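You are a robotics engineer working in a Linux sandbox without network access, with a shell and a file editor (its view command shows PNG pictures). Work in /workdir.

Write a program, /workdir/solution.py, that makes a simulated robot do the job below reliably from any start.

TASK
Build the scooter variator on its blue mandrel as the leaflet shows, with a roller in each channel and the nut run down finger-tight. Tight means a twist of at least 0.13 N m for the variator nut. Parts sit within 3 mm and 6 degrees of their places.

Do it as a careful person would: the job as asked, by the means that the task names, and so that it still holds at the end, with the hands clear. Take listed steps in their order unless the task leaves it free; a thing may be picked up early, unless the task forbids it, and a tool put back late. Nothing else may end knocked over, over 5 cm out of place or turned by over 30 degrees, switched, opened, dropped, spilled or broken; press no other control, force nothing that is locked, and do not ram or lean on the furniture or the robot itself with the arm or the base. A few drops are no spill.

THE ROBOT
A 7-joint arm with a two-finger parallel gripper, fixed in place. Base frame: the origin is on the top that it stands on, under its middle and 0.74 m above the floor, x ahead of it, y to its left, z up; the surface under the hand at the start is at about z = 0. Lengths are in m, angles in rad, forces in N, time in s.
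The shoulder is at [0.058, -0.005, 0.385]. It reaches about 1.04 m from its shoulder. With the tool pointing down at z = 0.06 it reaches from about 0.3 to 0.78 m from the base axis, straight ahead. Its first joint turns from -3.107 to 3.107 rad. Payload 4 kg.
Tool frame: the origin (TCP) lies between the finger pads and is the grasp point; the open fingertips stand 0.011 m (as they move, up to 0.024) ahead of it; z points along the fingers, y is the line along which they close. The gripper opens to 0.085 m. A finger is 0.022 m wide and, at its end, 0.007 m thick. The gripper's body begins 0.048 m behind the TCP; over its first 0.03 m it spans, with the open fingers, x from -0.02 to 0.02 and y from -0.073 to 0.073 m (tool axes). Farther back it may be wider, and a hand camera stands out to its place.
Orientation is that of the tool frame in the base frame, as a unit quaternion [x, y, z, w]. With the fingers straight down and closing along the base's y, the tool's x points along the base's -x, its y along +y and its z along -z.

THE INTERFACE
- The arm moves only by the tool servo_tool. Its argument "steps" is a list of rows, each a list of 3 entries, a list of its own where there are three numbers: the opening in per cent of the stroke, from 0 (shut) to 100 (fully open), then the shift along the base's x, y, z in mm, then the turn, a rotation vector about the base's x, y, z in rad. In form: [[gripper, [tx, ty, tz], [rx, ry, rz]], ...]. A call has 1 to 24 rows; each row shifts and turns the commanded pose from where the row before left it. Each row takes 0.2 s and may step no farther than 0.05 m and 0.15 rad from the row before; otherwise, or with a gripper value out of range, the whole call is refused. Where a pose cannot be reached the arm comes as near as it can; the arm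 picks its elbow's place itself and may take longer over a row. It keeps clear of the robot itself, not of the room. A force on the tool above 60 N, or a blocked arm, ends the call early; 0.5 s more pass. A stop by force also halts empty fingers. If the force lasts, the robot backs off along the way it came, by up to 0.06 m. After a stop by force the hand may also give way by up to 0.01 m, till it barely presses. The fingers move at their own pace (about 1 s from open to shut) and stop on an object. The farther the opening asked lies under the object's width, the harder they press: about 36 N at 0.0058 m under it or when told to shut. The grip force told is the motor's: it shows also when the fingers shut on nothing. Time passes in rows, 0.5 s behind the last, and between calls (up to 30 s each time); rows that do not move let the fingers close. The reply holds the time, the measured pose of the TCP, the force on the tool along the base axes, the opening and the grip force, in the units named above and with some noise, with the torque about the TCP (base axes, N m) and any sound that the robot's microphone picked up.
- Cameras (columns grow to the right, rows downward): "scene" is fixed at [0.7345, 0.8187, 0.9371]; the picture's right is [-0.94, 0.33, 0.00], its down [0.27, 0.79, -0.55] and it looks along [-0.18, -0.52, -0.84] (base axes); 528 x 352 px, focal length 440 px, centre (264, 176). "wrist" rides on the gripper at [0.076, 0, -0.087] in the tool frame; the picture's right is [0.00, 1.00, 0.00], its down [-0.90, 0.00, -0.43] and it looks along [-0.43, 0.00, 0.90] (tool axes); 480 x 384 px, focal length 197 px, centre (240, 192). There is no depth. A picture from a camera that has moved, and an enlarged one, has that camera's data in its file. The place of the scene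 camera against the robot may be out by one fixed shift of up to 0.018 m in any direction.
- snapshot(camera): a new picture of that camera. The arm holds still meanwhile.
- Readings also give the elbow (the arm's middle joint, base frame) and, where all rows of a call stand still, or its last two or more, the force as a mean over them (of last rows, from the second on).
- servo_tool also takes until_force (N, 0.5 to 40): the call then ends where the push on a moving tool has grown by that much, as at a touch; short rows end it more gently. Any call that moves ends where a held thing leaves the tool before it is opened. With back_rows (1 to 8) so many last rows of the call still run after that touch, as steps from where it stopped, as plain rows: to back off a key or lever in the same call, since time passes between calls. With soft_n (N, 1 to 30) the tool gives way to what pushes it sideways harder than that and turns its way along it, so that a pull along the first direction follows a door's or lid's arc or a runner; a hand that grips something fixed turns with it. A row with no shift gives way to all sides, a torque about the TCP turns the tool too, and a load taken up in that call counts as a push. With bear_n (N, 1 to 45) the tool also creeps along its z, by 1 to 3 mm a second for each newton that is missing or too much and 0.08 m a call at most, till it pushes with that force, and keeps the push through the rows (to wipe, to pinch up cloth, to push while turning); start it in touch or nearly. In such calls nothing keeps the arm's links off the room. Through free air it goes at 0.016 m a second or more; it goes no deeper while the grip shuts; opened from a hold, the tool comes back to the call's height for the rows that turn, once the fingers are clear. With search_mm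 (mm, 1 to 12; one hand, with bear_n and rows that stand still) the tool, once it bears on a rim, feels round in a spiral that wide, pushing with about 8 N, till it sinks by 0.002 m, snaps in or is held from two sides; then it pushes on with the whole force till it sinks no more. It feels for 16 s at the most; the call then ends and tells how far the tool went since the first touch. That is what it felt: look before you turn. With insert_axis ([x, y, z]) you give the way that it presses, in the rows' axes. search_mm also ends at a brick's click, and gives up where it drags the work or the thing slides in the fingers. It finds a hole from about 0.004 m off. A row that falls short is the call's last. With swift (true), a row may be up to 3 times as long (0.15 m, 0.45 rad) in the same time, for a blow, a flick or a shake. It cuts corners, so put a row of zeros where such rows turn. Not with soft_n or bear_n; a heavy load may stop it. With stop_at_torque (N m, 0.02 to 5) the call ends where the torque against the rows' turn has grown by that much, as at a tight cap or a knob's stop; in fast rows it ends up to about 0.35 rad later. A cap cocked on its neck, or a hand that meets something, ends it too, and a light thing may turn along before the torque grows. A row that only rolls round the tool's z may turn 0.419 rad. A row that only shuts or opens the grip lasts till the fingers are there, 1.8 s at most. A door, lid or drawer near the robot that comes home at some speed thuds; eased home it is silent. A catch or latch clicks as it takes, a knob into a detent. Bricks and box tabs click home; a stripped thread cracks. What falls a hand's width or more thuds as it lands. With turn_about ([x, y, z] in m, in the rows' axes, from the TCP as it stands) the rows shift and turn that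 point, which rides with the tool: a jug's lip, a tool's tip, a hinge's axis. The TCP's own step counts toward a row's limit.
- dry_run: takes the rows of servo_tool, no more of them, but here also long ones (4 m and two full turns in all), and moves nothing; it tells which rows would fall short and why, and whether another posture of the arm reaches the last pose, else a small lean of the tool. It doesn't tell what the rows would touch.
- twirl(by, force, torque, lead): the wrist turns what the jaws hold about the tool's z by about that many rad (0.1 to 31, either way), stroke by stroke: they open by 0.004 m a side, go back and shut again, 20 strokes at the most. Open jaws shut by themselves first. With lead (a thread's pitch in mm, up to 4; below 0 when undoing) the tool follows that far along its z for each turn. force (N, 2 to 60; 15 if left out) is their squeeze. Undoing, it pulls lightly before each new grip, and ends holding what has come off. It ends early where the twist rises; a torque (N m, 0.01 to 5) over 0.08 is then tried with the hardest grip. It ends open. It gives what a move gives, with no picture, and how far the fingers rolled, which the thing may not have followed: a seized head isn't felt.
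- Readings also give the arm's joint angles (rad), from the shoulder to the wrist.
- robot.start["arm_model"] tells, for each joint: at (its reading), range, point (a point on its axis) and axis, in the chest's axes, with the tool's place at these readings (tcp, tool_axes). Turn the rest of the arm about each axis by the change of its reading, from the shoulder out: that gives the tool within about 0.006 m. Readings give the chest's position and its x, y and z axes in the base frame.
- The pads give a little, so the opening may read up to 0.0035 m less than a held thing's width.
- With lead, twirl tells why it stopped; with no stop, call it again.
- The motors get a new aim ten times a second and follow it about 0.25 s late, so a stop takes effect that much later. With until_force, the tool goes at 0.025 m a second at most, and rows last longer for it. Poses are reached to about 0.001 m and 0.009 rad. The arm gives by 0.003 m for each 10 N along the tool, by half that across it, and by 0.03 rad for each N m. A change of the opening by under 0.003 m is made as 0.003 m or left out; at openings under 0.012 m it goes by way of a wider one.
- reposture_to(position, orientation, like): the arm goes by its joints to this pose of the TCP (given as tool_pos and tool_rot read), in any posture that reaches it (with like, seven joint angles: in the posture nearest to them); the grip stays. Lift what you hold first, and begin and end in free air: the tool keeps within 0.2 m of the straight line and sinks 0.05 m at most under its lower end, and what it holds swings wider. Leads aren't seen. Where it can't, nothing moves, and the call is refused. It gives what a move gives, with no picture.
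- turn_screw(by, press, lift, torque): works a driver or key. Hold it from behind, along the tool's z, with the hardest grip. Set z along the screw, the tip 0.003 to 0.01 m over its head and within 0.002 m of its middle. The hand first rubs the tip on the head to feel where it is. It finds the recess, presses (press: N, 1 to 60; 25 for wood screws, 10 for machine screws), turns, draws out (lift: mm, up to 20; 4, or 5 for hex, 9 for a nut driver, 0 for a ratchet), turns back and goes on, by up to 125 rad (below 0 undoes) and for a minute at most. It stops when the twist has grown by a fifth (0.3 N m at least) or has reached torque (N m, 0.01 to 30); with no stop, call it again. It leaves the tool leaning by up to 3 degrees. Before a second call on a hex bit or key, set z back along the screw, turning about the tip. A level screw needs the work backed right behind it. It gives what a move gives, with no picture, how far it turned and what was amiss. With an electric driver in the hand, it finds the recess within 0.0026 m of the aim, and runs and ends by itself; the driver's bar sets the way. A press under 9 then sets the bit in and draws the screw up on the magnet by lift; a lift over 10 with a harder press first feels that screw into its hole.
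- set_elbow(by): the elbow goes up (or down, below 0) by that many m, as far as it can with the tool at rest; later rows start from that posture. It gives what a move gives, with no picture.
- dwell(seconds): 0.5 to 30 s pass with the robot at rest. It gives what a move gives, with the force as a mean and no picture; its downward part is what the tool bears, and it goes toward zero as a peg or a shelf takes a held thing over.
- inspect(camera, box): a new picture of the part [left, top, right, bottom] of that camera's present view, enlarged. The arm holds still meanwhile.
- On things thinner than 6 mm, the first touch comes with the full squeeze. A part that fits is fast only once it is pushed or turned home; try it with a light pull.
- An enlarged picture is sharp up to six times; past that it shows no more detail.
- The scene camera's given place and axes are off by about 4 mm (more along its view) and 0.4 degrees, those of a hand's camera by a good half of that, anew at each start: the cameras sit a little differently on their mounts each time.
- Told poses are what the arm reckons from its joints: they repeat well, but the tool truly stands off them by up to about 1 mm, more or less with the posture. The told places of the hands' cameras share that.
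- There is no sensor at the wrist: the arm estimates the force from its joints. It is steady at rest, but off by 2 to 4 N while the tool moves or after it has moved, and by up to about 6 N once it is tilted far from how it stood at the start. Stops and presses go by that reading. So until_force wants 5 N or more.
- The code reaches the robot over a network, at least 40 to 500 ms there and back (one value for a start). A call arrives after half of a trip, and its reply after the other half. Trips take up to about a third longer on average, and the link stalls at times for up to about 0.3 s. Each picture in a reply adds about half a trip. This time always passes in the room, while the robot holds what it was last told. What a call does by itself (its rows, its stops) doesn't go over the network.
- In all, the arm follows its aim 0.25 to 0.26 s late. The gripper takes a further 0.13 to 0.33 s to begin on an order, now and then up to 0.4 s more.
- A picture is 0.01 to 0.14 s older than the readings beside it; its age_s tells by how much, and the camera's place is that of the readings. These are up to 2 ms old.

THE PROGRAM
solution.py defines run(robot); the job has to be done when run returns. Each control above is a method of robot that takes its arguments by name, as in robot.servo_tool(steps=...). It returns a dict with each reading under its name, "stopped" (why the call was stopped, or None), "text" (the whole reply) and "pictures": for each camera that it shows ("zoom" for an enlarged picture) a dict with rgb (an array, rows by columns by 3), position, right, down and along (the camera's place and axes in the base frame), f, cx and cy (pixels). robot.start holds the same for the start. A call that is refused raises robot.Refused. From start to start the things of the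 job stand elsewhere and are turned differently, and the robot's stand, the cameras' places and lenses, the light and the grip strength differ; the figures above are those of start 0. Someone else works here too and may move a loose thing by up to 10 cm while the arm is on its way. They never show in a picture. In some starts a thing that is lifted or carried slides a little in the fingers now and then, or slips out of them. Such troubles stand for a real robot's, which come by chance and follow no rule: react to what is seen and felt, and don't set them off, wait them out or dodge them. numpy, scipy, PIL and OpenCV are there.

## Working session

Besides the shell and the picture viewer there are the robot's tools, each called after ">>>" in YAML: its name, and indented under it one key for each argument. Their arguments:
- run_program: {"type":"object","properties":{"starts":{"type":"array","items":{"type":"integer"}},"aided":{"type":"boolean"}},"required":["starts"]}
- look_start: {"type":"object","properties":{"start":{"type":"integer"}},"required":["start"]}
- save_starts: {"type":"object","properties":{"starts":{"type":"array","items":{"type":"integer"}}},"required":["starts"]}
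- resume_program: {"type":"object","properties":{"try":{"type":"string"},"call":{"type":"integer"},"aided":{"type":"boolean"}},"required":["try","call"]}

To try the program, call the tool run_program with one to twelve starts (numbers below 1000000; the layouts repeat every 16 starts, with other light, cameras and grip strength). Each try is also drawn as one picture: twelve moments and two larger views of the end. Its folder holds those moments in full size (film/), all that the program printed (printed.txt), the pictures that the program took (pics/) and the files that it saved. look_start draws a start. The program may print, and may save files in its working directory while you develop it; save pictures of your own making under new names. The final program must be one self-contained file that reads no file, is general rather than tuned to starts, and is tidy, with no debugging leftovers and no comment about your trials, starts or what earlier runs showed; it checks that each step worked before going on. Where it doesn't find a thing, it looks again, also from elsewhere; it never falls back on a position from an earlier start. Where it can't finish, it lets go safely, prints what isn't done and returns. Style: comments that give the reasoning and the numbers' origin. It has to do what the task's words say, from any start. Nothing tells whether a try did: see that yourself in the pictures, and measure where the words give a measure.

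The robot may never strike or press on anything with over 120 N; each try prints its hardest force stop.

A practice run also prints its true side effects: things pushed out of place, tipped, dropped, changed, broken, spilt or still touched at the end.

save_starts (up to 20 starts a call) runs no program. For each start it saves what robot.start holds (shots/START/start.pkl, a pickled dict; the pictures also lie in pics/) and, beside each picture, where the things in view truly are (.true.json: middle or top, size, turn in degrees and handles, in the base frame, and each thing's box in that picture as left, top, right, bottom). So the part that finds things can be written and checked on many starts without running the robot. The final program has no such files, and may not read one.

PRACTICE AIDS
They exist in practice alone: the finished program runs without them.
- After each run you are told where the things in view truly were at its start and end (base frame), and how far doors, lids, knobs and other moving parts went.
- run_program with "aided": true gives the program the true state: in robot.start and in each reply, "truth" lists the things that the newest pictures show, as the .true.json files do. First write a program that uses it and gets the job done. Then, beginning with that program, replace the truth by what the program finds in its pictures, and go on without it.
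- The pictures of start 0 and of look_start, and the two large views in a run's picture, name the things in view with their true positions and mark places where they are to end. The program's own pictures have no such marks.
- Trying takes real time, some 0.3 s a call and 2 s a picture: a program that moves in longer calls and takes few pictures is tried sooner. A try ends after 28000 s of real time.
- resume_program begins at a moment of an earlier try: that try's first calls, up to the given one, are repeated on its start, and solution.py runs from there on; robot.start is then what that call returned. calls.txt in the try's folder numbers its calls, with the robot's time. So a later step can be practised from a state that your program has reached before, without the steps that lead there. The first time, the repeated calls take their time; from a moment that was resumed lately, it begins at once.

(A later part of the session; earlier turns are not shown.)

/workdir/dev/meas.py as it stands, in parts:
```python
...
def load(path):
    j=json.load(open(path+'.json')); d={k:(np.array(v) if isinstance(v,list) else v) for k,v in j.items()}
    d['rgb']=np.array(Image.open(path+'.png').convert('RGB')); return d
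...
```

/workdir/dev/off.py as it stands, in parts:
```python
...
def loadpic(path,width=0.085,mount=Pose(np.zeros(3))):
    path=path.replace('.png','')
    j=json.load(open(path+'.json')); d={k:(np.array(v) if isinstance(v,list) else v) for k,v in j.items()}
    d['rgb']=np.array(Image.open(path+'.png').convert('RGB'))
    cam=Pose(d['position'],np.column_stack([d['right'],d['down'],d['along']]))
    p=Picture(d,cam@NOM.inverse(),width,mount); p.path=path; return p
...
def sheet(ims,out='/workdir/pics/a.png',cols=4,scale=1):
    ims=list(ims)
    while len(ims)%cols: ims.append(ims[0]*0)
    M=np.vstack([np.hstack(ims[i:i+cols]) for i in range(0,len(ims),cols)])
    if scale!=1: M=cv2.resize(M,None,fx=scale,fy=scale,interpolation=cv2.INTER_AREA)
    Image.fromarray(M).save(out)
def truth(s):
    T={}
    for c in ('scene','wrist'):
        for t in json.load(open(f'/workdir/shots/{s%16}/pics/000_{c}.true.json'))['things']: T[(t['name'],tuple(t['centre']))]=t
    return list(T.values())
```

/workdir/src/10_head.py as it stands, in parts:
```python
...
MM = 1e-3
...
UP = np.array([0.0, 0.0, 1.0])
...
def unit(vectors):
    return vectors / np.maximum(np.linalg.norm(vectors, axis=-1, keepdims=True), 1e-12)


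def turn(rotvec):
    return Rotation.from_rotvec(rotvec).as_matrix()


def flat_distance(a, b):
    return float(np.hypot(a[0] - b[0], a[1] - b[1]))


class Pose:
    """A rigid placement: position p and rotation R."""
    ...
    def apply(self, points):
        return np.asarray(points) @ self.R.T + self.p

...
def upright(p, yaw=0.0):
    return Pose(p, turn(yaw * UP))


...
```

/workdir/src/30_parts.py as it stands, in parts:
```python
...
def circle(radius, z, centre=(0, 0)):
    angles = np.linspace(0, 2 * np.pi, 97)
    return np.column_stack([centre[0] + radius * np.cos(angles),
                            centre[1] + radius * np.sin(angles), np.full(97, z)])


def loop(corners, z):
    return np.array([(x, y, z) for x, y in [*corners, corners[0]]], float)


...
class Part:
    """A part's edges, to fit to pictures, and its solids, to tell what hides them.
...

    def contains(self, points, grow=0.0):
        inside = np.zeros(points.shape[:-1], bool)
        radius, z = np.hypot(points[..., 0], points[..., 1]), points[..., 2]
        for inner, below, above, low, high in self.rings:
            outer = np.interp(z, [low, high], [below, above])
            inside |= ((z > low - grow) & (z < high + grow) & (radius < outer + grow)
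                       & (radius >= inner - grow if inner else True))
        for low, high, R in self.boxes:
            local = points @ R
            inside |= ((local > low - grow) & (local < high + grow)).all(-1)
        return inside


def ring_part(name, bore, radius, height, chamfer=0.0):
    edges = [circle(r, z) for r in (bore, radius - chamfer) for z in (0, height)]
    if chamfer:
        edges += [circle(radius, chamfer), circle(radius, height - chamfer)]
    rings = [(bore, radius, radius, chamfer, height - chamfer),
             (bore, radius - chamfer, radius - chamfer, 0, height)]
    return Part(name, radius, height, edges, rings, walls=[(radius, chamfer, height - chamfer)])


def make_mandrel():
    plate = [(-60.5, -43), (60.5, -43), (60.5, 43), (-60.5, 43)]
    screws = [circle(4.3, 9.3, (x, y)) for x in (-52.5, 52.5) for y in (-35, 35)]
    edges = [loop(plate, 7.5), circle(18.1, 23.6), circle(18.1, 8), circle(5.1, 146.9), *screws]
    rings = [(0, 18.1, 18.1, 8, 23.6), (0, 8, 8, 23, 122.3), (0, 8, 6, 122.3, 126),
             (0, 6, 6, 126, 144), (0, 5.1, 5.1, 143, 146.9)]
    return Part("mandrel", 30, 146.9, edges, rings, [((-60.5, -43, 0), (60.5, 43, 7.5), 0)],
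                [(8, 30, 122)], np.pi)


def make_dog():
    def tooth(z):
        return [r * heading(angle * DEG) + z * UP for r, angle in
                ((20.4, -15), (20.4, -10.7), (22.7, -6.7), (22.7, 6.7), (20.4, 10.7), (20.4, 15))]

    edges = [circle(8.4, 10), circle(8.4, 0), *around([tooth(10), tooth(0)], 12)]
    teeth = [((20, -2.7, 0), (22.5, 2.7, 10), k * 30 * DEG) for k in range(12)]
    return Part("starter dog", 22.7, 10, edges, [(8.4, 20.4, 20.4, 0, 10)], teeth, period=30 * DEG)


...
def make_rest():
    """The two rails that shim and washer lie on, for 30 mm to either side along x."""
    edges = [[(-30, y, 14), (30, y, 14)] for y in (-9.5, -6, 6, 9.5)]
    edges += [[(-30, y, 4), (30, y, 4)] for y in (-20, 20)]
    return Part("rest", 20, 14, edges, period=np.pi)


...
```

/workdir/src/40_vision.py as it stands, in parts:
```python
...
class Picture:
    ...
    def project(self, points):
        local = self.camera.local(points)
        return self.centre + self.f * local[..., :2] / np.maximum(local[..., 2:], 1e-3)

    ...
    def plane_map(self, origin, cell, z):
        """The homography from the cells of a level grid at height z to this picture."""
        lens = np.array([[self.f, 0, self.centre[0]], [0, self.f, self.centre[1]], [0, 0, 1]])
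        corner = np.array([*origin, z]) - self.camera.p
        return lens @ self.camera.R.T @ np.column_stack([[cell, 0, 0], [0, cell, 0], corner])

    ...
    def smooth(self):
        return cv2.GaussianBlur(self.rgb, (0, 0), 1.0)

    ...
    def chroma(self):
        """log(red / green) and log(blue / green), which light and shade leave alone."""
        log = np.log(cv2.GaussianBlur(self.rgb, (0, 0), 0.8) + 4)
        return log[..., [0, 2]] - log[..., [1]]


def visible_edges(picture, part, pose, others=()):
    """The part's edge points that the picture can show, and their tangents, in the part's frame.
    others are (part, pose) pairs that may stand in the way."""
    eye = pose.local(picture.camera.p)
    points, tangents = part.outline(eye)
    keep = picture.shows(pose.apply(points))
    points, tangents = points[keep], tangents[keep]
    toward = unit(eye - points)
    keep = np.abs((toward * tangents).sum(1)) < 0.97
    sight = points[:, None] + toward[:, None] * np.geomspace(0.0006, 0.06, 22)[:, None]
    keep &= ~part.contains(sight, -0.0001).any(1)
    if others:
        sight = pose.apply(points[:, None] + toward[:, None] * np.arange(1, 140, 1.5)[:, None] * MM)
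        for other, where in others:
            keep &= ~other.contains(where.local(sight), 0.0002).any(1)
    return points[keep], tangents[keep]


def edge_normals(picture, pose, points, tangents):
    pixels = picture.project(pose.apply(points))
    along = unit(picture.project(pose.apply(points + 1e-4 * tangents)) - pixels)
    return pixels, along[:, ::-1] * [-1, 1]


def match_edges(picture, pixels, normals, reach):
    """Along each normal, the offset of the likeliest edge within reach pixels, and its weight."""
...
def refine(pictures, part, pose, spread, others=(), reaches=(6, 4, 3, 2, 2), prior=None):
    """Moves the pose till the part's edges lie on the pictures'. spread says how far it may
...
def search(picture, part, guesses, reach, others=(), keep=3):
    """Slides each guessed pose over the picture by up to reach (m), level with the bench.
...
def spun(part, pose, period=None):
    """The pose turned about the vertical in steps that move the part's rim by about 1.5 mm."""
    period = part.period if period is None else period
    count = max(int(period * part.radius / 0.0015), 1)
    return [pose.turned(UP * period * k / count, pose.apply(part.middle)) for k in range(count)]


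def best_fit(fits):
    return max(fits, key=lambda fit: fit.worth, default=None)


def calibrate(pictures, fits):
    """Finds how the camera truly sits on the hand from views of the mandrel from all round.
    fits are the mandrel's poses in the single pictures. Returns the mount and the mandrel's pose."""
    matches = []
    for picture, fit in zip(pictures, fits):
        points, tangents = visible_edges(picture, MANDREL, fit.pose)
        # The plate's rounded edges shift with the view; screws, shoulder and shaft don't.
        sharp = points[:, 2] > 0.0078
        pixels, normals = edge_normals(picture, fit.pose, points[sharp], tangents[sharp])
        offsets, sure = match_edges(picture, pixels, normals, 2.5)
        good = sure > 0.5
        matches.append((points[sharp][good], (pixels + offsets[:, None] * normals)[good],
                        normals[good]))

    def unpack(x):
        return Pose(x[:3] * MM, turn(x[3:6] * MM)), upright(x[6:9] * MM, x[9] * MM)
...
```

```bash
cd /workdir; cat dev/off.py dev/t_cal.py dev/e5.py; cat mont.py; ls shots/0 shots/0/pics; ls runs
```

```text
"offline helpers"
import sys,glob,json,os,time
src=''.join(open(f).read() for f in sorted(glob.glob('/workdir/src/*.py')))
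exec(compile(src,'solution','exec'))
from PIL import Image
np.set_printoptions(precision=4,suppress=True,linewidth=200)
NOM=Pose(CAMERA_AT,np.column_stack([[0,1,0],[-np.cos(CAMERA_DIP),0,-np.sin(CAMERA_DIP)],[-np.sin(CAMERA_DIP),0,np.cos(CAMERA_DIP)]]))
def loadpic(path,width=0.085,mount=Pose(np.zeros(3))):
    path=path.replace('.png','')
    j=json.load(open(path+'.json')); d={k:(np.array(v) if isinstance(v,list) else v) for k,v in j.items()}
    d['rgb']=np.array(Image.open(path+'.png').convert('RGB'))
    cam=Pose(d['position'],np.column_stack([d['right'],d['down'],d['along']]))
    p=Picture(d,cam@NOM.inverse(),width,mount); p.path=path; return p
def overlay(pic,part,pose,others=(),s=1,text=''):
    im=cv2.resize(pic.rgb.astype(np.uint8),None,fx=s,fy=s,interpolation=cv2.INTER_CUBIC)
    if pose is not None:
        P,T=visible_edges(pic,part,pose,others)
        if len(P):
            px,n=edge_normals(pic,pose,P,T); o,su=match_edges(pic,px,n,3)
            for u,a,b in zip((px+0.5)*s-0.5,o,su):
                cv2.circle(im,(int(round(u[0])),int(round(u[1]))),1 if s>1 else 0,(0,255,0) if b>0.5 and abs(a)<1.6 else (255,0,255),-1)
    cv2.putText(im,text,(3,14),0,0.5,(255,255,255),1)
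    return im
def sheet(ims,out='/workdir/pics/a.png',cols=4,scale=1):
    ims=list(ims)
    while len(ims)%cols: ims.append(ims[0]*0)
    M=np.vstack([np.hstack(ims[i:i+cols]) for i in range(0,len(ims),cols)])
    if scale!=1: M=cv2.resize(M,None,fx=scale,fy=scale,interpolation=cv2.INTER_AREA)
    Image.fromarray(M).save(out)
def truth(s):
    T={}
    for c in ('scene','wrist'):
        for t in json.load(open(f'/workdir/shots/{s%16}/pics/000_{c}.true.json'))['things']: T[(t['name'],tuple(t['centre']))]=t
    return list(T.values())
from off import *
ims=[]
for s in (0,2,3,4,5,6,7,8):
    F=sorted(glob.glob(f'../runs/009_start{s}/pics/*zoom.png'))[13:]
    xy=[float(x) for x in open(f'../runs/009_start{s}/printed.txt').readline().split('[')[1].split()[:2]]
    P=[loadpic(f) for f in F]; t0=time.time()
    sp=[.01,.01,.005,.01,.01,1]
    f0=best_fit([refine([P[0]],MANDREL,g,sp) for g in search(P[0],MANDREL,spun(MANDREL,upright([*xy,0])),0.012)])
    fits=[best_fit([refine([p],MANDREL,g,sp) for g in search(p,MANDREL,[f0.pose],0.01,keep=2)]) for p in P]
    mount,M=calibrate(P,fits)
    print(s,'t',round(time.time()-t0,1),'share',np.round([f.share for f in fits],2),'mount',mount.p*1e3,Rotation.from_matrix(mount.R).as_rotvec()*1e3,M.p*1e3,M.yaw/DEG)
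    D=[refine([p],MANDREL,M,[.01,.01,.0001,1e-4,1e-4,1e-2]).pose.p-M.p for p in P]
    print('   ',np.round(np.array(D)[:,:2].T*1e3,2).tolist())
    ims.append(overlay(P[4],MANDREL,M))
sheet(ims)
def run(robot):
    a=Arm(robot)
    az0=a.polar(a.tool.p)[1]
    T={t['name']:t for t in robot.start['truth']}
    def cam_pose(r,az,z,tilt):
        R=tool_axes(az,tilt); return Pose(a.at_polar(r,az,z)-R@CAMERA_AT,R)
    a.reposture(cam_pose(0.45,az0,0.52,20*DEG))
    pic=a.call('snapshot',camera='wrist')['pictures']['wrist']
    im=pic['rgb'].astype(float); m=(im[...,2]>1.25*im[...,0]+8)
    m[225:]=0
    lab,n=ndimage.label(ndimage.binary_closing(m,iterations=2)); best=None
    ref=np.mean([T[k]['centre'] for k in ('ramp plate','sliding face')],0)
    for k in range(1,n+1):
        v,u=np.nonzero(lab==k)
        if len(u)<300: continue
        r=pic['along']+pic['right']*(u.mean()-pic['cx'])/pic['f']+pic['down']*(v.mean()-pic['cy'])/pic['f']
        P=pic['position']+r*(0.008-pic['position'][2])/r[2]
        if best is None or flat_distance(P,ref)<flat_distance(best,ref): best=P
    print('mandrel',best,a.polar(best))
    azm=a.polar(best)[1]
    for r,tilt,D in ((0.33,5,(-51,-17,17,51)),(0.48,20,(44,22,0,-22,-44)),(0.58,30,(-27,-9,9,27))):
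        for d in D:
            g=cam_pose(r,azm+d*DEG,0.52,tilt*DEG)
            s=a.follow(a.arc(a.tool,g))
            if s or np.linalg.norm(a.tool.p-g.p)>0.003: print('short',s,a.tool.p-g.p)
            a.call('inspect',camera='wrist',box=[105,0,375,216])
    for yaw,tilt in ((0,25),(70,25),(140,0),(70,0),(0,0),(-70,0),(-140,0),(-70,25),(0,-15)):
        R=tool_axes(azm+yaw*DEG,tilt*DEG); al=R@[-np.sin(CAMERA_DIP),0,np.cos(CAMERA_DIP)]
        g=Pose(np.array([*best[:2],0.075])-0.27*al-R@CAMERA_AT,R)
        q=a.posture(g)
        if q is None: print('no posture',yaw,tilt); continue
        s=a.follow(a.arc(a.tool,g))
        print(yaw,tilt,s,np.round(a.tool.p-g.p,4),np.round(q,2),a.reading['joint angles'])
        a.call('inspect',camera='wrist',box=[155,130,325,266])
import sys
from PIL import Image, ImageDraw
def mont(files,out,cols=3,scale=1.0,label=True):
    ims=[Image.open(f).convert('RGB') for f in files]
    w=int(max(i.size[0] for i in ims)*scale);h=int(max(i.size[1] for i in ims)*scale)
    rows=(len(ims)+cols-1)//cols
    M=Image.new('RGB',(w*cols,h*rows))
    for k,(i,f) in enumerate(zip(ims,files)):
        i=i.resize((int(i.size[0]*scale),int(i.size[1]*scale)),Image.LANCZOS)
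        if label: ImageDraw.Draw(i).text((2,2),f.split('/')[-1][:-4],fill=(0,255,0))
        M.paste(i,((k%cols)*w,(k//cols)*h))
    M.save(out)
if __name__=='__main__':
    mont(sys.argv[4:],sys.argv[1],int(sys.argv[2]),float(sys.argv[3]))
shots/0:
pics
start.pkl

shots/0/pics:
000_scene.json
000_scene.png
000_scene.true.json
000_wrist.json
000_wrist.png
000_wrist.true.json
002_start1
003_start1
004_start1
006_start1
007_start1
008_start1
009_start0
009_start2
009_start3
009_start4
009_start5
009_start6
009_start7
009_start8
```

View /workdir/start0/pics/000_scene.png

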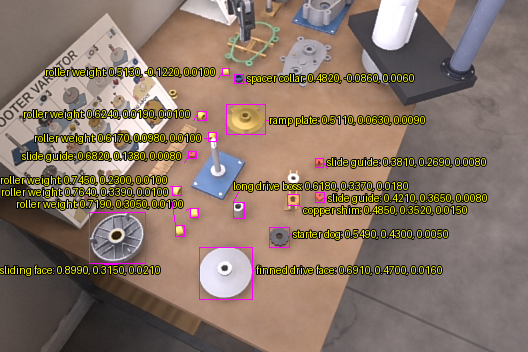

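View /workdir/start0/pics/000_wrist.png

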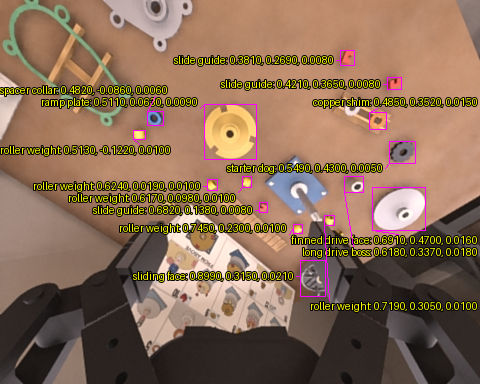

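```bash
cd /workdir; ls runs/009_start7/pics | head -50; python mont.py pics/a.png 4 0.8 $(ls runs/009_start7/pics/*zoom.png | head -13)
```

```text
000_scene.json
000_scene.png
000_wrist.json
000_wrist.png
003_wrist.json
003_wrist.png
005_zoom.json
005_zoom.png
007_zoom.json
007_zoom.png
010_zoom.json
010_zoom.png
012_zoom.json
012_zoom.png
014_zoom.json
014_zoom.png
016_zoom.json
016_zoom.png
019_zoom.json
019_zoom.png
021_zoom.json
021_zoom.png
023_zoom.json
023_zoom.png
026_zoom.json
026_zoom.png
028_zoom.json
028_zoom.png
030_zoom.json
030_zoom.png
033_zoom.json
033_zoom.png
035_zoom.json
035_zoom.png
038_zoom.json
038_zoom.png
040_zoom.json
040_zoom.png
043_zoom.json
043_zoom.png
045_zoom.json
045_zoom.png
048_zoom.json
048_zoom.png
050_zoom.json
050_zoom.png
053_zoom.json
053_zoom.png
055_zoom.json
055_zoom.png
```

View /workdir/pics/a.png

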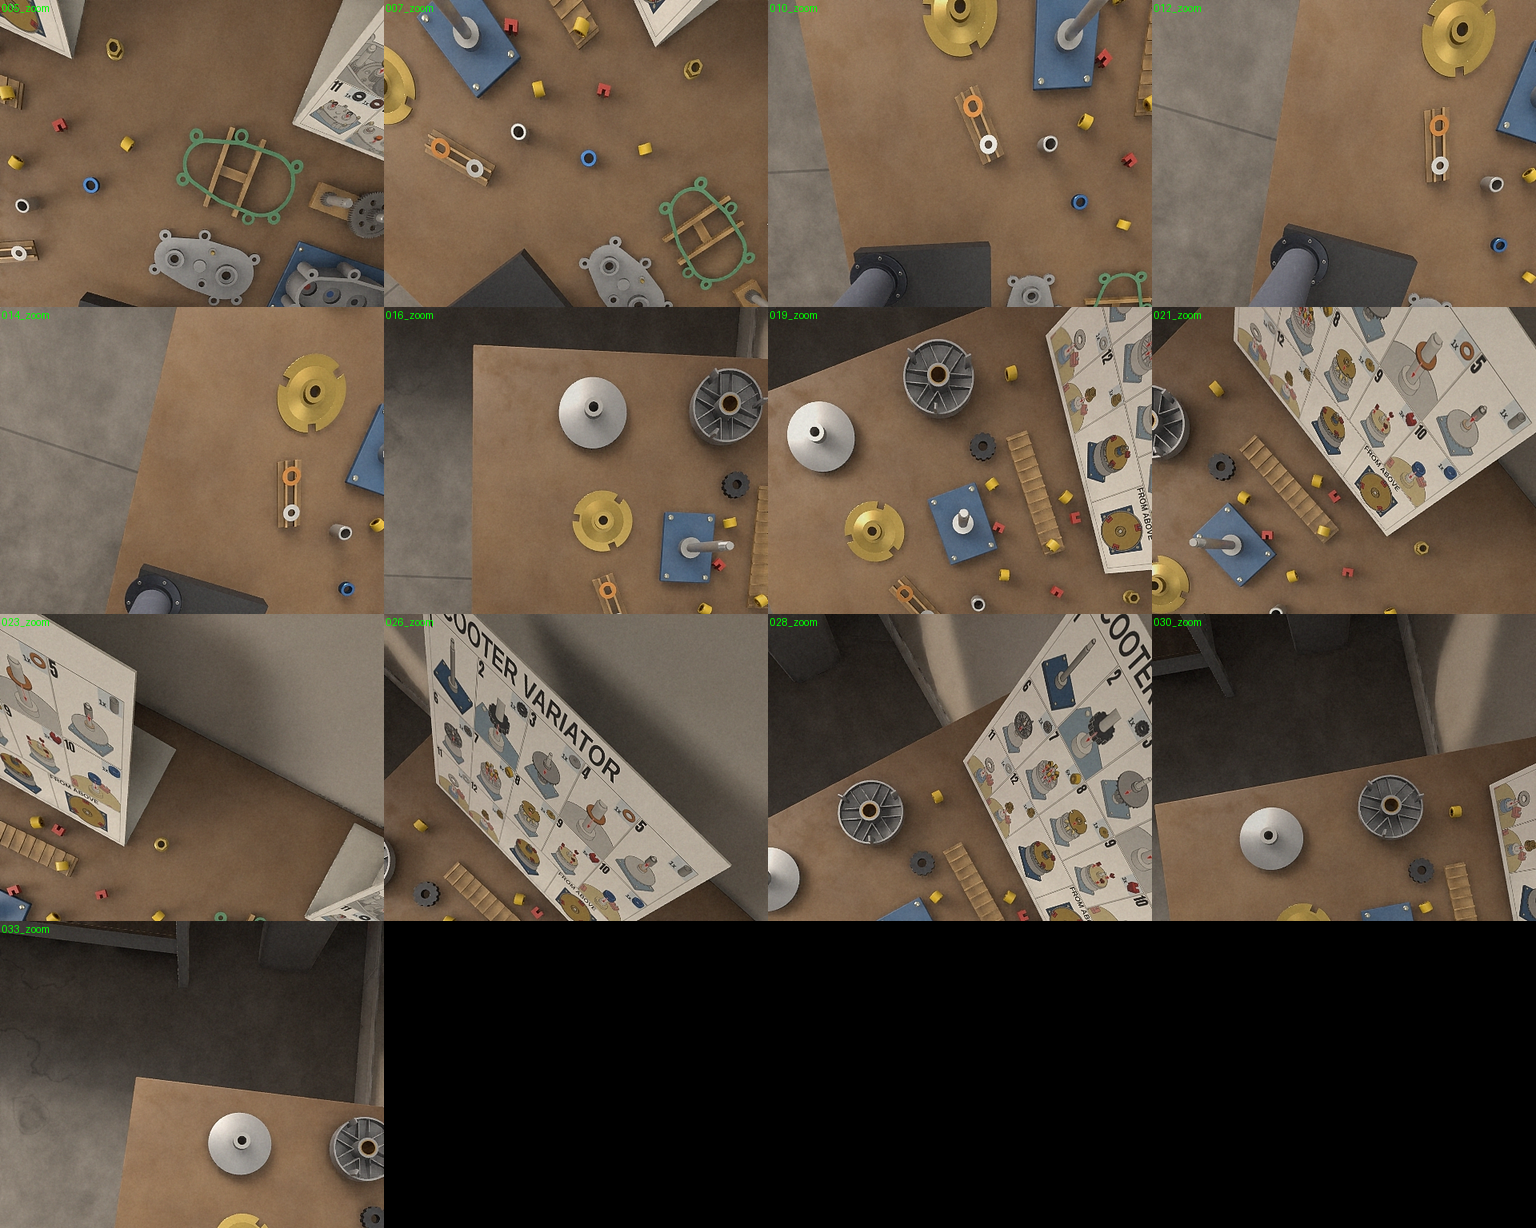

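```bash
cd /workdir
cat > dev/t_seg.py <<'E'
from off import *
import pickle
def calib(s):
    fn=f'/workdir/dev/cal{s}.pkl'
    if os.path.exists(fn):
        a,b=pickle.load(open(fn,'rb')); return Pose(*a),Pose(*b)
    F=sorted(glob.glob(f'../runs/009_start{s}/pics/*zoom.png'))[13:]
    xy=[float(x) for x in open(f'../runs/009_start{s}/printed.txt').readline().split('[')[1].split()[:2]]
    P=[loadpic(f) for f in F]
    sp=[.01,.01,.005,.01,.01,1]
    f0=best_fit([refine([P[0]],MANDREL,g,sp) for g in search(P[0],MANDREL,spun(MANDREL,upright([*xy,0])),0.012)])
    fits=[best_fit([refine([p],MANDREL,g,sp) for g in search(p,MANDREL,[f0.pose],0.01,keep=2)]) for p in P]
    m,M=calibrate(P,fits); pickle.dump(((m.p,m.R),(M.p,M.R)),open(fn,'wb')); return m,M
def survey(s):
    m,M=calib(s)
    return [loadpic(f,mount=m) for f in sorted(glob.glob(f'../runs/009_start{s}/pics/*zoom.png'))[:13]],M
if __name__=='__main__':
    ims=[]
    for s in (0,2,3,4,5,6,7,8):
        P,M=survey(s)
        C=np.vstack([p.chroma[::4,::4].reshape(-1,2) for p in P[:9]])
        c=C[(C[:,0]-C[:,1]>0.25)]; b=np.median(c,0)
        print(s,b,[np.round(np.median(p.chroma[np.linalg.norm(p.chroma-b,axis=2)<0.12],0)-b,2).tolist() for p in P[::3]])
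        for p in (P[1],P[6],P[10]):
            r=p.chroma-b
            im=np.clip(np.dstack([128+r[...,0]*400,128-(r[...,0]+r[...,1])*200,128+r[...,1]*400]),0,255).astype(np.uint8)
            if s in (0,4,6,7): ims.append(im)
    sheet(ims,cols=3)
E
cd dev && python t_seg.py
```

```text
0 [ 0.2876 -0.223 ] [[0.0, -0.009999999776482582], [0.0, -0.0], [-0.0, 0.0], [-0.0, 0.009999999776482582], [-0.009999999776482582, 0.009999999776482582]]
2 [ 0.1294 -0.175 ] [[-0.009999999776482582, 0.009999999776482582], [0.019999999552965164, -0.019999999552965164], [-0.009999999776482582, 0.009999999776482582], [-0.009999999776482582, 0.009999999776482582], [-0.0, 0.009999999776482582]]
3 [ 0.1961 -0.1871] [[-0.0, 0.0], [-0.0, 0.0], [0.0, -0.0], [0.009999999776482582, -0.0], [0.0, -0.0]]
4 [ 0.2519 -0.2478] [[0.009999999776482582, -0.009999999776482582], [-0.0, 0.0], [-0.0, 0.009999999776482582], [0.009999999776482582, -0.009999999776482582], [-0.009999999776482582, 0.019999999552965164]]
5 [ 0.2305 -0.1936] [[0.009999999776482582, -0.009999999776482582], [-0.009999999776482582, 0.009999999776482582], [0.0, 0.0], [0.019999999552965164, -0.019999999552965164], [-0.009999999776482582, 0.009999999776482582]]
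6 [ 0.2159 -0.1775] [[0.009999999776482582, -0.009999999776482582], [-0.0, 0.0], [-0.0, 0.009999999776482582], [0.009999999776482582, 0.009999999776482582], [-0.019999999552965164, 0.019999999552965164]]
7 [ 0.233  -0.2777] [[0.0, -0.0], [0.0, -0.0], [0.0, 0.009999999776482582], [-0.0, 0.019999999552965164], [-0.0, 0.009999999776482582]]
8 [ 0.2503 -0.2138] [[0.009999999776482582, -0.009999999776482582], [-0.0, 0.009999999776482582], [0.0, 0.0], [0.029999999329447746, -0.03999999910593033], [-0.009999999776482582, 0.019999999552965164]]
```

View /workdir/pics/a.png

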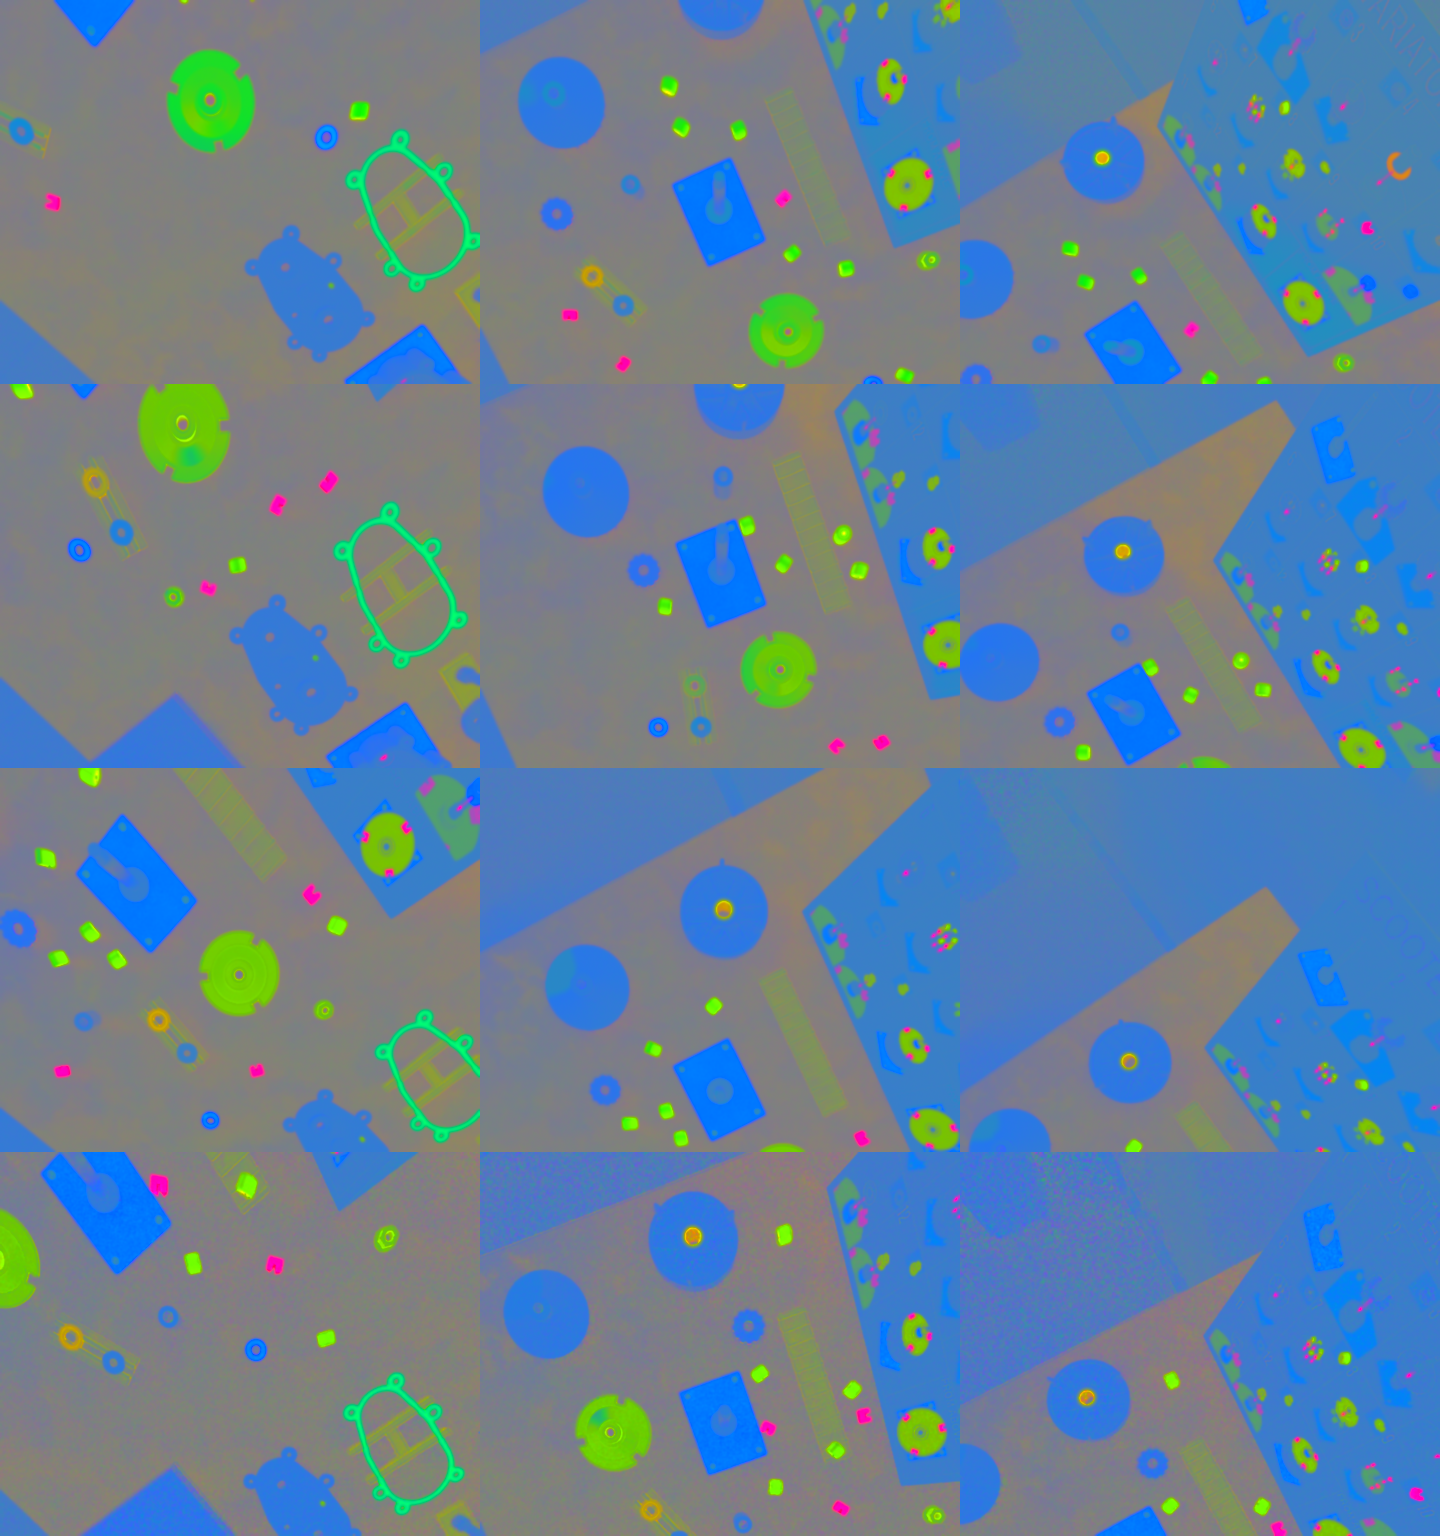

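```bash
cd /workdir; cat > dev/t_spot.py <<'E'
from t_seg import *
CELL=0.0015
def spots(p,bench,z=0.012):
    origin=p.camera.p[:2]-0.45; n=600
    H=p.plane_map(origin,CELL,z)
    warp=lambda im,**k: cv2.warpPerspective(im,H,(n,n),flags=cv2.INTER_LINEAR|cv2.WARP_INVERSE_MAP,**k)
    rel=warp(p.chroma-bench); light=warp(np.log(p.smooth.mean(2)+4))
    gy,gx=np.indices((n,n))
    valid=(warp(np.ones(p.rgb.shape[:2],np.float32))>0.99)&(H[2,0]*gx+H[2,1]*gy+H[2,2]>0.01)
    r,b=rel[...,0],rel[...,1]
    cool=(b-r)/2**.5
    bare=(np.hypot(r,b)<0.17)&(cool<0.12)&valid
    classes={'warm':(b<-0.19)&(r>-0.3),'red':(r>0.25)&(b>-0.1),'blue':(cool>0.5)&(b>0.25),'grey':(cool>0.13)&(cool<0.5)&(b>0.45*cool)}
    out=[]
    for name,m in classes.items():
        m=m&valid
        lab,k=ndimage.label(~m); area=np.bincount(lab.ravel())
        filled=m|(area[lab]*CELL**2<8e-4)
        D=cv2.distanceTransform(filled.astype(np.uint8),cv2.DIST_L2,5)
        S=cv2.GaussianBlur(D,(0,0),1.5)
        v,u=np.nonzero((S>=cv2.dilate(S,np.ones((5,5))))&(D*CELL>0.005))
        taken=[]
        for i in np.argsort(-S[v,u]):
            c=np.array([u[i],v[i]]); R=D[v[i],u[i]]
            if R*CELL>0.075: continue
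            if any(np.linalg.norm(c-c2)<R2+0.6*R for c2,R2 in taken): continue
            w=int(R*1.3+10); sl=slice(max(c[1]-w,0),c[1]+w+1),slice(max(c[0]-w,0),c[0]+w+1)
            d=np.hypot(gx[sl]-c[0],gy[sl]-c[1])
            ring=(d>R*1.15+3)&(d<R*1.15+7); inner=(d<R-0.5)&m[sl]
            if not valid[sl][d<R+2].all() or inner.sum()<5: continue
            sur=bare[sl][ring].mean()
            if sur<0.3: continue
            taken.append((c,R))
            out.append((name,origin+c*CELL,R*CELL*1e3,np.median(rel[sl][inner],0),np.median(light[sl][inner])-np.median(light[sl][ring&bare[sl]]),sur,np.std(light[sl][inner])))
    return out
if __name__=='__main__':
  from collections import defaultdict
  D=defaultdict(list); t0=time.time()
  for s in (0,2,3,4,5,6,7,8):
    P,M=survey(s); T=truth(s)
    C=np.vstack([p.chroma[::4,::4].reshape(-1,2) for p in P[:9]]); b=np.median(C[(C[:,0]-C[:,1]>0.25)],0)
    for p in P:
        for name,xy,R,rel,li,sur,sd in spots(p,b):
            t=min(T,key=lambda t:flat_distance(t['centre'],xy)); d=flat_distance(t['centre'],xy)
            k=t['name'] if d<0.02 else ('mandrel' if flat_distance(M.p,xy)<0.07 else '?')
            D[k,name].append([R,*rel,li,sur,sd,d*1e3,s,*xy])
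  print(time.time()-t0)
  for k in sorted(D):
    A=np.array(D[k]); print(k,len(A),' '.join(f'{n}[{a:.2f} {m:.2f} {b:.2f}]' for n,a,m,b in zip('R r b li sur sd d'.split(),A.min(0),np.median(A,0),A.max(0))))
  pickle.dump(dict(D),open('D.pkl','wb'))
E
cd dev && python t_spot.py
```

```text
4.867201328277588
('?', 'blue') 13 R[15.28 15.90 17.68] r[-0.51 -0.45 -0.38] b[0.44 0.48 0.52] li[-0.08 -0.01 0.05] sur[0.40 0.47 0.50] sd[0.05 0.06 0.09] d[295.27 336.25 390.21]
('?', 'grey') 325 R[5.40 14.09 72.59] r[-0.27 -0.17 -0.09] b[0.09 0.18 0.28] li[-0.80 0.48 1.11] sur[0.30 0.57 1.00] sd[0.01 0.15 0.42] d[25.20 139.05 510.87]
('?', 'warm') 47 R[6.00 11.70 27.59] r[-0.25 -0.04 0.06] b[-0.38 -0.31 -0.20] li[-0.67 0.07 0.40] sur[0.31 1.00 1.00] sd[0.00 0.29 0.42] d[29.67 65.24 229.67]
('copper shim', 'warm') 30 R[12.59 14.68 15.89] r[-0.03 0.14 0.17] b[-0.33 -0.29 -0.22] li[-0.04 0.27 0.46] sur[0.90 1.00 1.00] sd[0.09 0.14 0.26] d[0.60 1.65 4.65]
('finned drive face', 'grey') 31 R[57.52 58.12 59.02] r[-0.22 -0.21 -0.20] b[0.23 0.24 0.26] li[0.34 0.40 0.44] sur[0.81 1.00 1.00] sd[0.14 0.17 0.26] d[0.34 1.38 4.51]
('long drive boss', 'grey') 39 R[12.59 13.18 14.39] r[-0.21 -0.19 -0.16] b[0.17 0.20 0.23] li[0.09 0.25 0.45] sur[0.80 0.98 1.00] sd[0.31 0.47 0.59] d[1.57 9.07 19.25]
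('mandrel', 'blue') 51 R[14.68 24.30 27.00] r[-0.47 -0.42 -0.37] b[0.42 0.45 0.49] li[0.07 0.22 0.35] sur[0.34 0.43 0.48] sd[0.02 0.06 0.15] d[36.97 74.47 111.67]
('mandrel', 'grey') 108 R[5.40 6.00 13.80] r[-0.29 -0.25 -0.10] b[0.15 0.23 0.34] li[-0.06 0.44 0.77] sur[0.30 0.39 0.61] sd[0.07 0.13 0.33] d[20.84 49.95 117.19]
('ramp plate', 'warm') 31 R[32.66 41.09 42.26] r[-0.17 -0.05 -0.04] b[-0.36 -0.32 -0.25] li[0.16 0.31 0.43] sur[0.31 0.74 0.86] sd[0.11 0.17 0.21] d[0.35 4.10 19.31]
('roller weight', 'grey') 2 R[6.59 8.09 9.59] r[-0.26 -0.22 -0.17] b[0.19 0.26 0.32] li[0.23 0.26 0.30] sur[0.38 0.39 0.41] sd[0.15 0.18 0.21] d[17.56 18.61 19.66]
('roller weight', 'warm') 248 R[7.50 10.50 12.89] r[-0.23 -0.04 0.01] b[-0.76 -0.57 -0.33] li[0.11 0.34 0.50] sur[0.39 1.00 1.00] sd[0.09 0.20 0.50] d[0.04 1.52 9.37]
('slide guide', 'red') 127 R[5.40 7.50 9.89] r[0.27 0.50 0.63] b[0.11 0.16 0.19] li[-0.02 0.13 0.39] sur[0.61 0.99 1.00] sd[0.11 0.24 0.45] d[0.31 2.25 6.47]
('sliding face', 'grey') 21 R[58.80 60.22 60.82] r[-0.22 -0.20 -0.17] b[0.18 0.24 0.25] li[-0.18 0.07 0.30] sur[0.77 1.00 1.00] sd[0.17 0.23 0.29] d[3.72 8.27 15.44]
('spacer collar', 'blue') 39 R[5.40 12.60 13.18] r[-0.63 -0.55 -0.48] b[0.33 0.54 0.61] li[-0.21 0.08 0.30] sur[0.54 1.00 1.00] sd[0.14 0.28 0.43] d[0.26 1.69 10.85]
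('spacer collar', 'grey') 38 R[14.09 14.99 15.59] r[-0.24 -0.19 -0.13] b[0.25 0.31 0.33] li[-1.11 -0.33 -0.01] sur[0.91 1.00 1.00] sd[0.21 0.31 0.47] d[0.26 1.55 6.32]
('starter dog', 'grey') 45 R[8.09 21.58 22.20] r[-0.22 -0.20 -0.18] b[0.23 0.26 0.29] li[-0.43 -0.21 -0.01] sur[0.43 1.00 1.00] sd[0.05 0.13 0.24] d[0.39 2.14 17.97]
```

```bash
cd /workdir/dev; cat > t_ba.py <<'E'
from t_seg import *
# joint adjustment with free mandrel dimensions
S=(0,2,3,4,5,6,7,8); data=[]
for s in S:
    m,M=calib(s)
    P=[loadpic(f,mount=m) for f in sorted(glob.glob(f'../runs/009_start{s}/pics/*zoom.png'))[13:]]
    obs=[]
    for p in P:
        f=refine([p],MANDREL,M,[.01,.01,.005,.01,.01,1])
        pts,tan=visible_edges(p,MANDREL,f.pose)
        px,n=edge_normals(p,f.pose,pts,tan); o,su=match_edges(p,px,n,2.5); g=su>0.5
        obs.append((p,pts[g],(px+o[:,None]*n)[g],n[g]))
    data.append((m,M,obs)); print(s,m.p*1e3,Rotation.from_matrix(m.R).as_rotvec()*1e3,M.p*1e3)
names='screw_r screw_z screw_x screw_y sh_r sh_z foot_r foot_z tip_r tip_z shaft_r plate_x plate_y plate_z'.split()
def deform(pts,d):
    q=pts.copy(); z=pts[:,2]*1e3; r=np.hypot(pts[:,0],pts[:,1])*1e3; rad=pts*[1,1,0]/(r[:,None]*1e-3)
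    sc=np.abs(z-9.3)<.01; c=np.sign(pts)*[.0525,.035,0]
    q[sc]+=(unit((pts-c)*[1,1,0])*d[0]+UP*d[1]+np.sign(pts)*[d[2],d[3],0])[sc]*MM
    for zz,rr,i in ((23.6,18.1,4),(8,18.1,6),(146.9,5.1,8)):
        k=(np.abs(z-zz)<.01)&(np.abs(r-rr)<.1); q[k]+=(rad*d[i]+UP*d[i+1])[k]*MM
    k=(np.abs(r-8)<.05); q[k]+=rad[k]*d[10]*MM
    k=np.abs(z-7.5)<.01; q[k]+=(np.sign(pts)*[d[11],d[12],0]+UP*d[13])[k]*MM
    return q
def res(x,i,d):
    m=Pose(x[:3]*MM,turn(x[3:6]*MM)); M=upright(x[6:9]*MM,x[9]*MM); e=[x[:3]/3,x[3:6]/4]
    for p,pts,px,n in data[i][2]:
        p.camera=p.told@m; w=np.where(np.abs(pts[:,2]-.0075)<1e-5,.2,1)
        e.append(((p.project(M.apply(deform(pts,d)))-px)*n).sum(1)*w)
    return np.concatenate(e)
X=[np.r_[m.p/MM,Rotation.from_matrix(m.R).as_rotvec()/MM,M.p/MM,M.yaw/MM] for m,M,_ in data]; d=np.zeros(14)
for it in range(5):
    H=np.zeros((94,94)); g=np.zeros(94)
    for i in range(8):
        r=res(X[i],i,d); J=np.zeros((len(r),94))
        for k in range(10): x=X[i].copy(); x[k]+=.01; J[:,i*10+k]=(res(x,i,d)-r)/.01
        for k in range(14): e=d.copy(); e[k]+=.01; J[:,80+k]=(res(X[i],i,e)-r)/.01
        w=1/np.sqrt(1+r**2); H+=J.T@(J*w[:,None]); g+=J.T@(w*r)
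    H[80:,80:]+=np.eye(14); g[80:]+=d; H[85,85]+=1e6; g[85]+=1e6*d[5]
    st=-np.linalg.solve(H,g); d+=st[80:]
    for i in range(8): X[i]+=st[i*10:i*10+10]
print(dict(zip(names,np.round(d,2).tolist())))
for i in range(8): print(S[i],np.round(X[i],2),np.median(np.abs(res(X[i],i,d))).round(2))
E
python t_ba.py
```

```text
0 [0.1693 3.1281 2.3502] [  5.967    4.4991 -10.1562] [631.9718 215.5547   1.177 ]
2 [ 0.8854  2.5246 -1.2721] [ 8.3699  1.1463 -0.5652] [295.3395 549.1478   1.2992]
3 [ 0.0203  1.4294 -3.9588] [3.7174 2.6024 0.0502] [632.668  216.2789   1.0404]
4 [-1.2004  1.7965 -0.0602] [ 3.4739 -2.9463  2.1848] [295.1232 599.8608   0.9221]
5 [-2.5834  0.0258 -9.7031] [ 3.8411 -0.513  -0.1172] [632.1975 215.2431   0.9366]
6 [-0.4497  5.5998 -0.0593] [ 6.3946 -1.4523 -2.4661] [491.3565 144.5855   1.5452]
7 [-2.1437 -1.1007  5.7165] [  3.9694  11.0101 -14.6081] [245.8121 500.0837   0.7629]
8 [ 4.2225  2.7117 -1.4133] [ 4.888  -2.2205 -2.2207] [245.1335 500.7263   0.6686]
{'screw_r': -0.02, 'screw_z': 1.62, 'screw_x': -0.17, 'screw_y': 0.09, 'sh_r': -0.02, 'sh_z': -0.0, 'foot_r': -0.41, 'foot_z': 0.35, 'tip_r': 0.1, 'tip_z': -0.33, 'shaft_r': -0.11, 'plate_x': 0.87, 'plate_y': 1.33, 'plate_z': 1.1}
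0 [  0.05   2.43   2.76   3.57   4.84  -9.56 631.97 215.57   0.7  795.48] 0.12
2 [   1.05    1.87   -0.65    6.23    0.58    0.23  295.37  549.18    0.67 1576.52] 0.12
3 [  0.05   0.49  -3.69   0.69   2.5    0.48 632.68 216.29   0.53 787.54] 0.1
4 [  -1.52    1.19    0.32    1.43   -1.8     0.73  295.14  599.89    0.27 1572.44] 0.12
5 [ -2.77  -0.83  -9.29   1.04   0.11  -0.95 632.2  215.25   0.42 789.79] 0.11
6 [ -0.44   5.04   0.48   4.59  -1.5   -2.   491.37 144.6    0.8  790.99] 0.13
7 [  -2.12   -1.68    6.06    1.88   10.91  -14.13  245.82  500.11    0.31 1588.21] 0.18
8 [   4.19    1.69   -1.18    1.55   -2.16   -2.24  245.13  500.74    0.15 1571.18] 0.13
```

```bash
cd /workdir; python - <<'E'
import re
p='src/30_parts.py'; s=open(p).read()
old=s[s.index('    def contains(self'):s.index('def ring_part')]
new='''    def distance(self, points):
        """About how far the points lie outside the part; below 0 inside it."""
        nearest = np.full(points.shape[:-1], np.inf)
        radius, z = np.hypot(points[..., 0], points[..., 1]), points[..., 2]
        for inner, below, above, low, high in self.rings:
            gap = np.maximum(radius - np.interp(z, [low, high], [below, above]),
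                             np.maximum(low - z, z - high))
            nearest = np.minimum(nearest, np.maximum(gap, inner - radius) if inner else gap)
        for low, high, R in self.boxes:
            local = points @ R
            nearest = np.minimum(nearest, np.maximum(low - local, local - high).max(-1))
        return nearest

    def stance(self, R):
        """The part lying on the bench in that attitude, its middle over the origin."""
        middle = R @ self.middle
        return Pose([-middle[0], -middle[1], -(self.points @ R[2]).min()], R)


def cylinder(radius, height):
    """A plain stand-in for something that the hand has to keep clear of (sizes in m)."""
    r, h = radius / MM, height / MM
    return Part("obstacle", r, h, [[(0, 0, 0), (0, 0, h)]], [(0, r, r, -h, h)])


'''
s=s.replace(old,new)
old=s[s.index('def make_mandrel'):s.index('def make_dog')]
new='''def make_mandrel():
    plate = [(-61.3, -44.3), (61.3, -44.3), (61.3, 44.3), (-61.3, 44.3)]
    screws = [circle(4.3, 11.3, (x, y)) for x in (-52.3, 52.3) for y in (-35.1, 35.1)]
    edges = [loop(plate, 9), circle(18.1, 24), circle(17.8, 8.8), circle(5.2, 147), *screws]
    rings = [(0, 17.8, 18.1, 8, 24), (0, 7.9, 7.9, 23, 122.5), (0, 7.9, 6, 122.5, 126),
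             (0, 6, 6, 126, 144), (0, 5.2, 5.2, 143, 147)]
    return Part("mandrel", 30, 147, edges, rings, [((-61.3, -44.3, 0), (61.3, 44.3, 8.8), 0)],
                [(7.9, 30, 122)], np.pi)


'''
s=s.replace(old,new)
s=s.replace('''    return Part("rest", 20, 14, edges, period=np.pi)''','''    boxes = [((-80, -9.5, 0), (80, 9.5, 13.9), 0), ((-80, -20, 0), (80, 20, 3.9), 0)]
    return Part("rest", 20, 14, edges, boxes=boxes, period=np.pi)''')
open(p,'w').write(s)
p='src/40_vision.py'; s=open(p).read()
s=s.replace('''    sight = points[:, None] + toward[:, None] * np.geomspace(0.0006, 0.06, 22)[:, None]
    keep &= ~part.contains(sight, -0.0001).any(1)''','''    sight = points[:, None] + toward[:, None] * np.geomspace(0.0006, 0.15, 28)[:, None]
    keep &= part.distance(sight).min(1) > -0.0001''')
s=s.replace('keep &= ~other.contains(where.local(sight), 0.0002).any(1)','keep &= other.distance(where.local(sight)).min(1) > 0.0002')
s=s.replace('sharp = points[:, 2] > 0.0078','sharp = points[:, 2] > 0.0095')
open(p,'w').write(s)
E
python - <<'E'
import pickle,numpy as np
d=pickle.load(open('/workdir/shots/0/start.pkl','rb'))
print(d.keys()); print(d['arm_model']['range']); print({k:(v if k!='rgb' else v.shape) for k,v in d['pictures']['wrist'].items()})
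D=pickle.load(open('/workdir/dev/D.pkl','rb'))
np.set_printoptions(precision=2,suppress=True,linewidth=200)
A=np.array(D['?','grey']); B=A[(A[:,4]>0.85)&(A[:,0]>9)]
print(len(B)); 
for s in (0,4,6): print(B[B[:,7]==s][:,[0,1,2,3,4,5,8,9]])
A=np.array(D['?','warm']); print(A[A[:,4]>0.8][::4][:,[0,1,2,3,4,5,7,8,9]])
E
```

```text
dict_keys(['stopped', 'text', 'time', 'tool_pos', 'tool_rot', 'ft_force', 'torque', 'width', 'grip_force', 'joint angles', 'elbow', 'chest position', 'chest axes', 'pictures', 'arm_model'])
[[-3.05433, 3.05433], [-2.19911, 2.19911], [-3.05433, 3.05433], [0.03491, 2.53073], [-3.05433, 3.05433], [-2.04204, 2.04204], [-3.05433, 3.05433]]
{'position': array([0.4438, 0.0812, 0.4241]), 'right': array([-1.5e-03,  1.0e+00, -5.0e-04]), 'down': array([0.9036, 0.0017, 0.4283]), 'along': array([ 4.283e-01,  2.000e-04, -9.036e-01]), 'f': 196.7, 'cx': 240.0, 'cy': 192.0, 'age_s': 0.116, 'rgb': (384, 480, 3)}
52
[[39.29 -0.14  0.16  0.08  0.91  0.14  0.24 -0.41]
 [ 9.89 -0.14  0.17 -0.    0.87  0.08  0.3  -0.34]
 [14.68 -0.25  0.21  0.47  0.96  0.19  0.46  0.3 ]
 [14.99 -0.27  0.18  0.47  1.    0.16  0.46  0.3 ]
 [14.7  -0.26  0.18  0.46  0.98  0.18  0.46  0.3 ]
 [15.28 -0.27  0.18  0.45  1.    0.16  0.46  0.3 ]
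 [14.09 -0.18  0.18  0.51  1.    0.15  0.46  0.3 ]
 [14.09 -0.18  0.2   0.38  0.97  0.14  0.46  0.3 ]]
[[39.25 -0.15  0.17  0.15  0.96  0.14  0.45 -0.12]
 [10.79 -0.14  0.18 -0.    0.87  0.08  0.45 -0.03]
 [14.99 -0.23  0.23  0.61  1.    0.19  0.19  0.41]
 [15.28 -0.24  0.23  0.6   1.    0.18  0.19  0.41]
 [14.39 -0.23  0.23  0.59  1.    0.19  0.19  0.41]
 [14.68 -0.22  0.22  0.57  0.99  0.17  0.19  0.41]
 [14.99 -0.22  0.22  0.58  1.    0.19  0.19  0.41]
 [14.68 -0.2   0.19  0.62  1.    0.17  0.19  0.41]]
[[14.68 -0.18  0.2   0.46  0.95  0.19  0.28  0.09]
 [11.39 -0.16  0.19 -0.04  0.89  0.19  0.15 -0.42]
 [14.09 -0.17  0.17  0.59  1.    0.15  0.28  0.09]
 [14.68 -0.21  0.17  0.76  1.    0.2   0.28  0.08]
 [14.68 -0.18  0.2   0.56  0.99  0.19  0.29  0.08]]
[[11.7  -0.04 -0.3   0.05  1.    0.33  0.    0.68 -0.08]
 [11.39 -0.04 -0.27  0.1   1.    0.27  0.    0.68 -0.09]
 [12.59 -0.06 -0.28  0.21  1.    0.24  2.    0.48  0.27]
 [11.99 -0.06 -0.26  0.15  1.    0.22  3.    0.54  0.29]
 [11.7  -0.04 -0.31  0.03  1.    0.29  4.    0.18  0.31]
 [10.79 -0.03 -0.32 -0.09  1.    0.42  5.    0.37  0.31]
 [10.5  -0.08 -0.31  0.21  1.    0.35  6.    0.35 -0.11]
 [12.   -0.02 -0.35  0.06  1.    0.31  7.    0.49  0.28]
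 [11.39 -0.02 -0.36 -0.15  1.    0.31  8.    0.08  0.48]]
```

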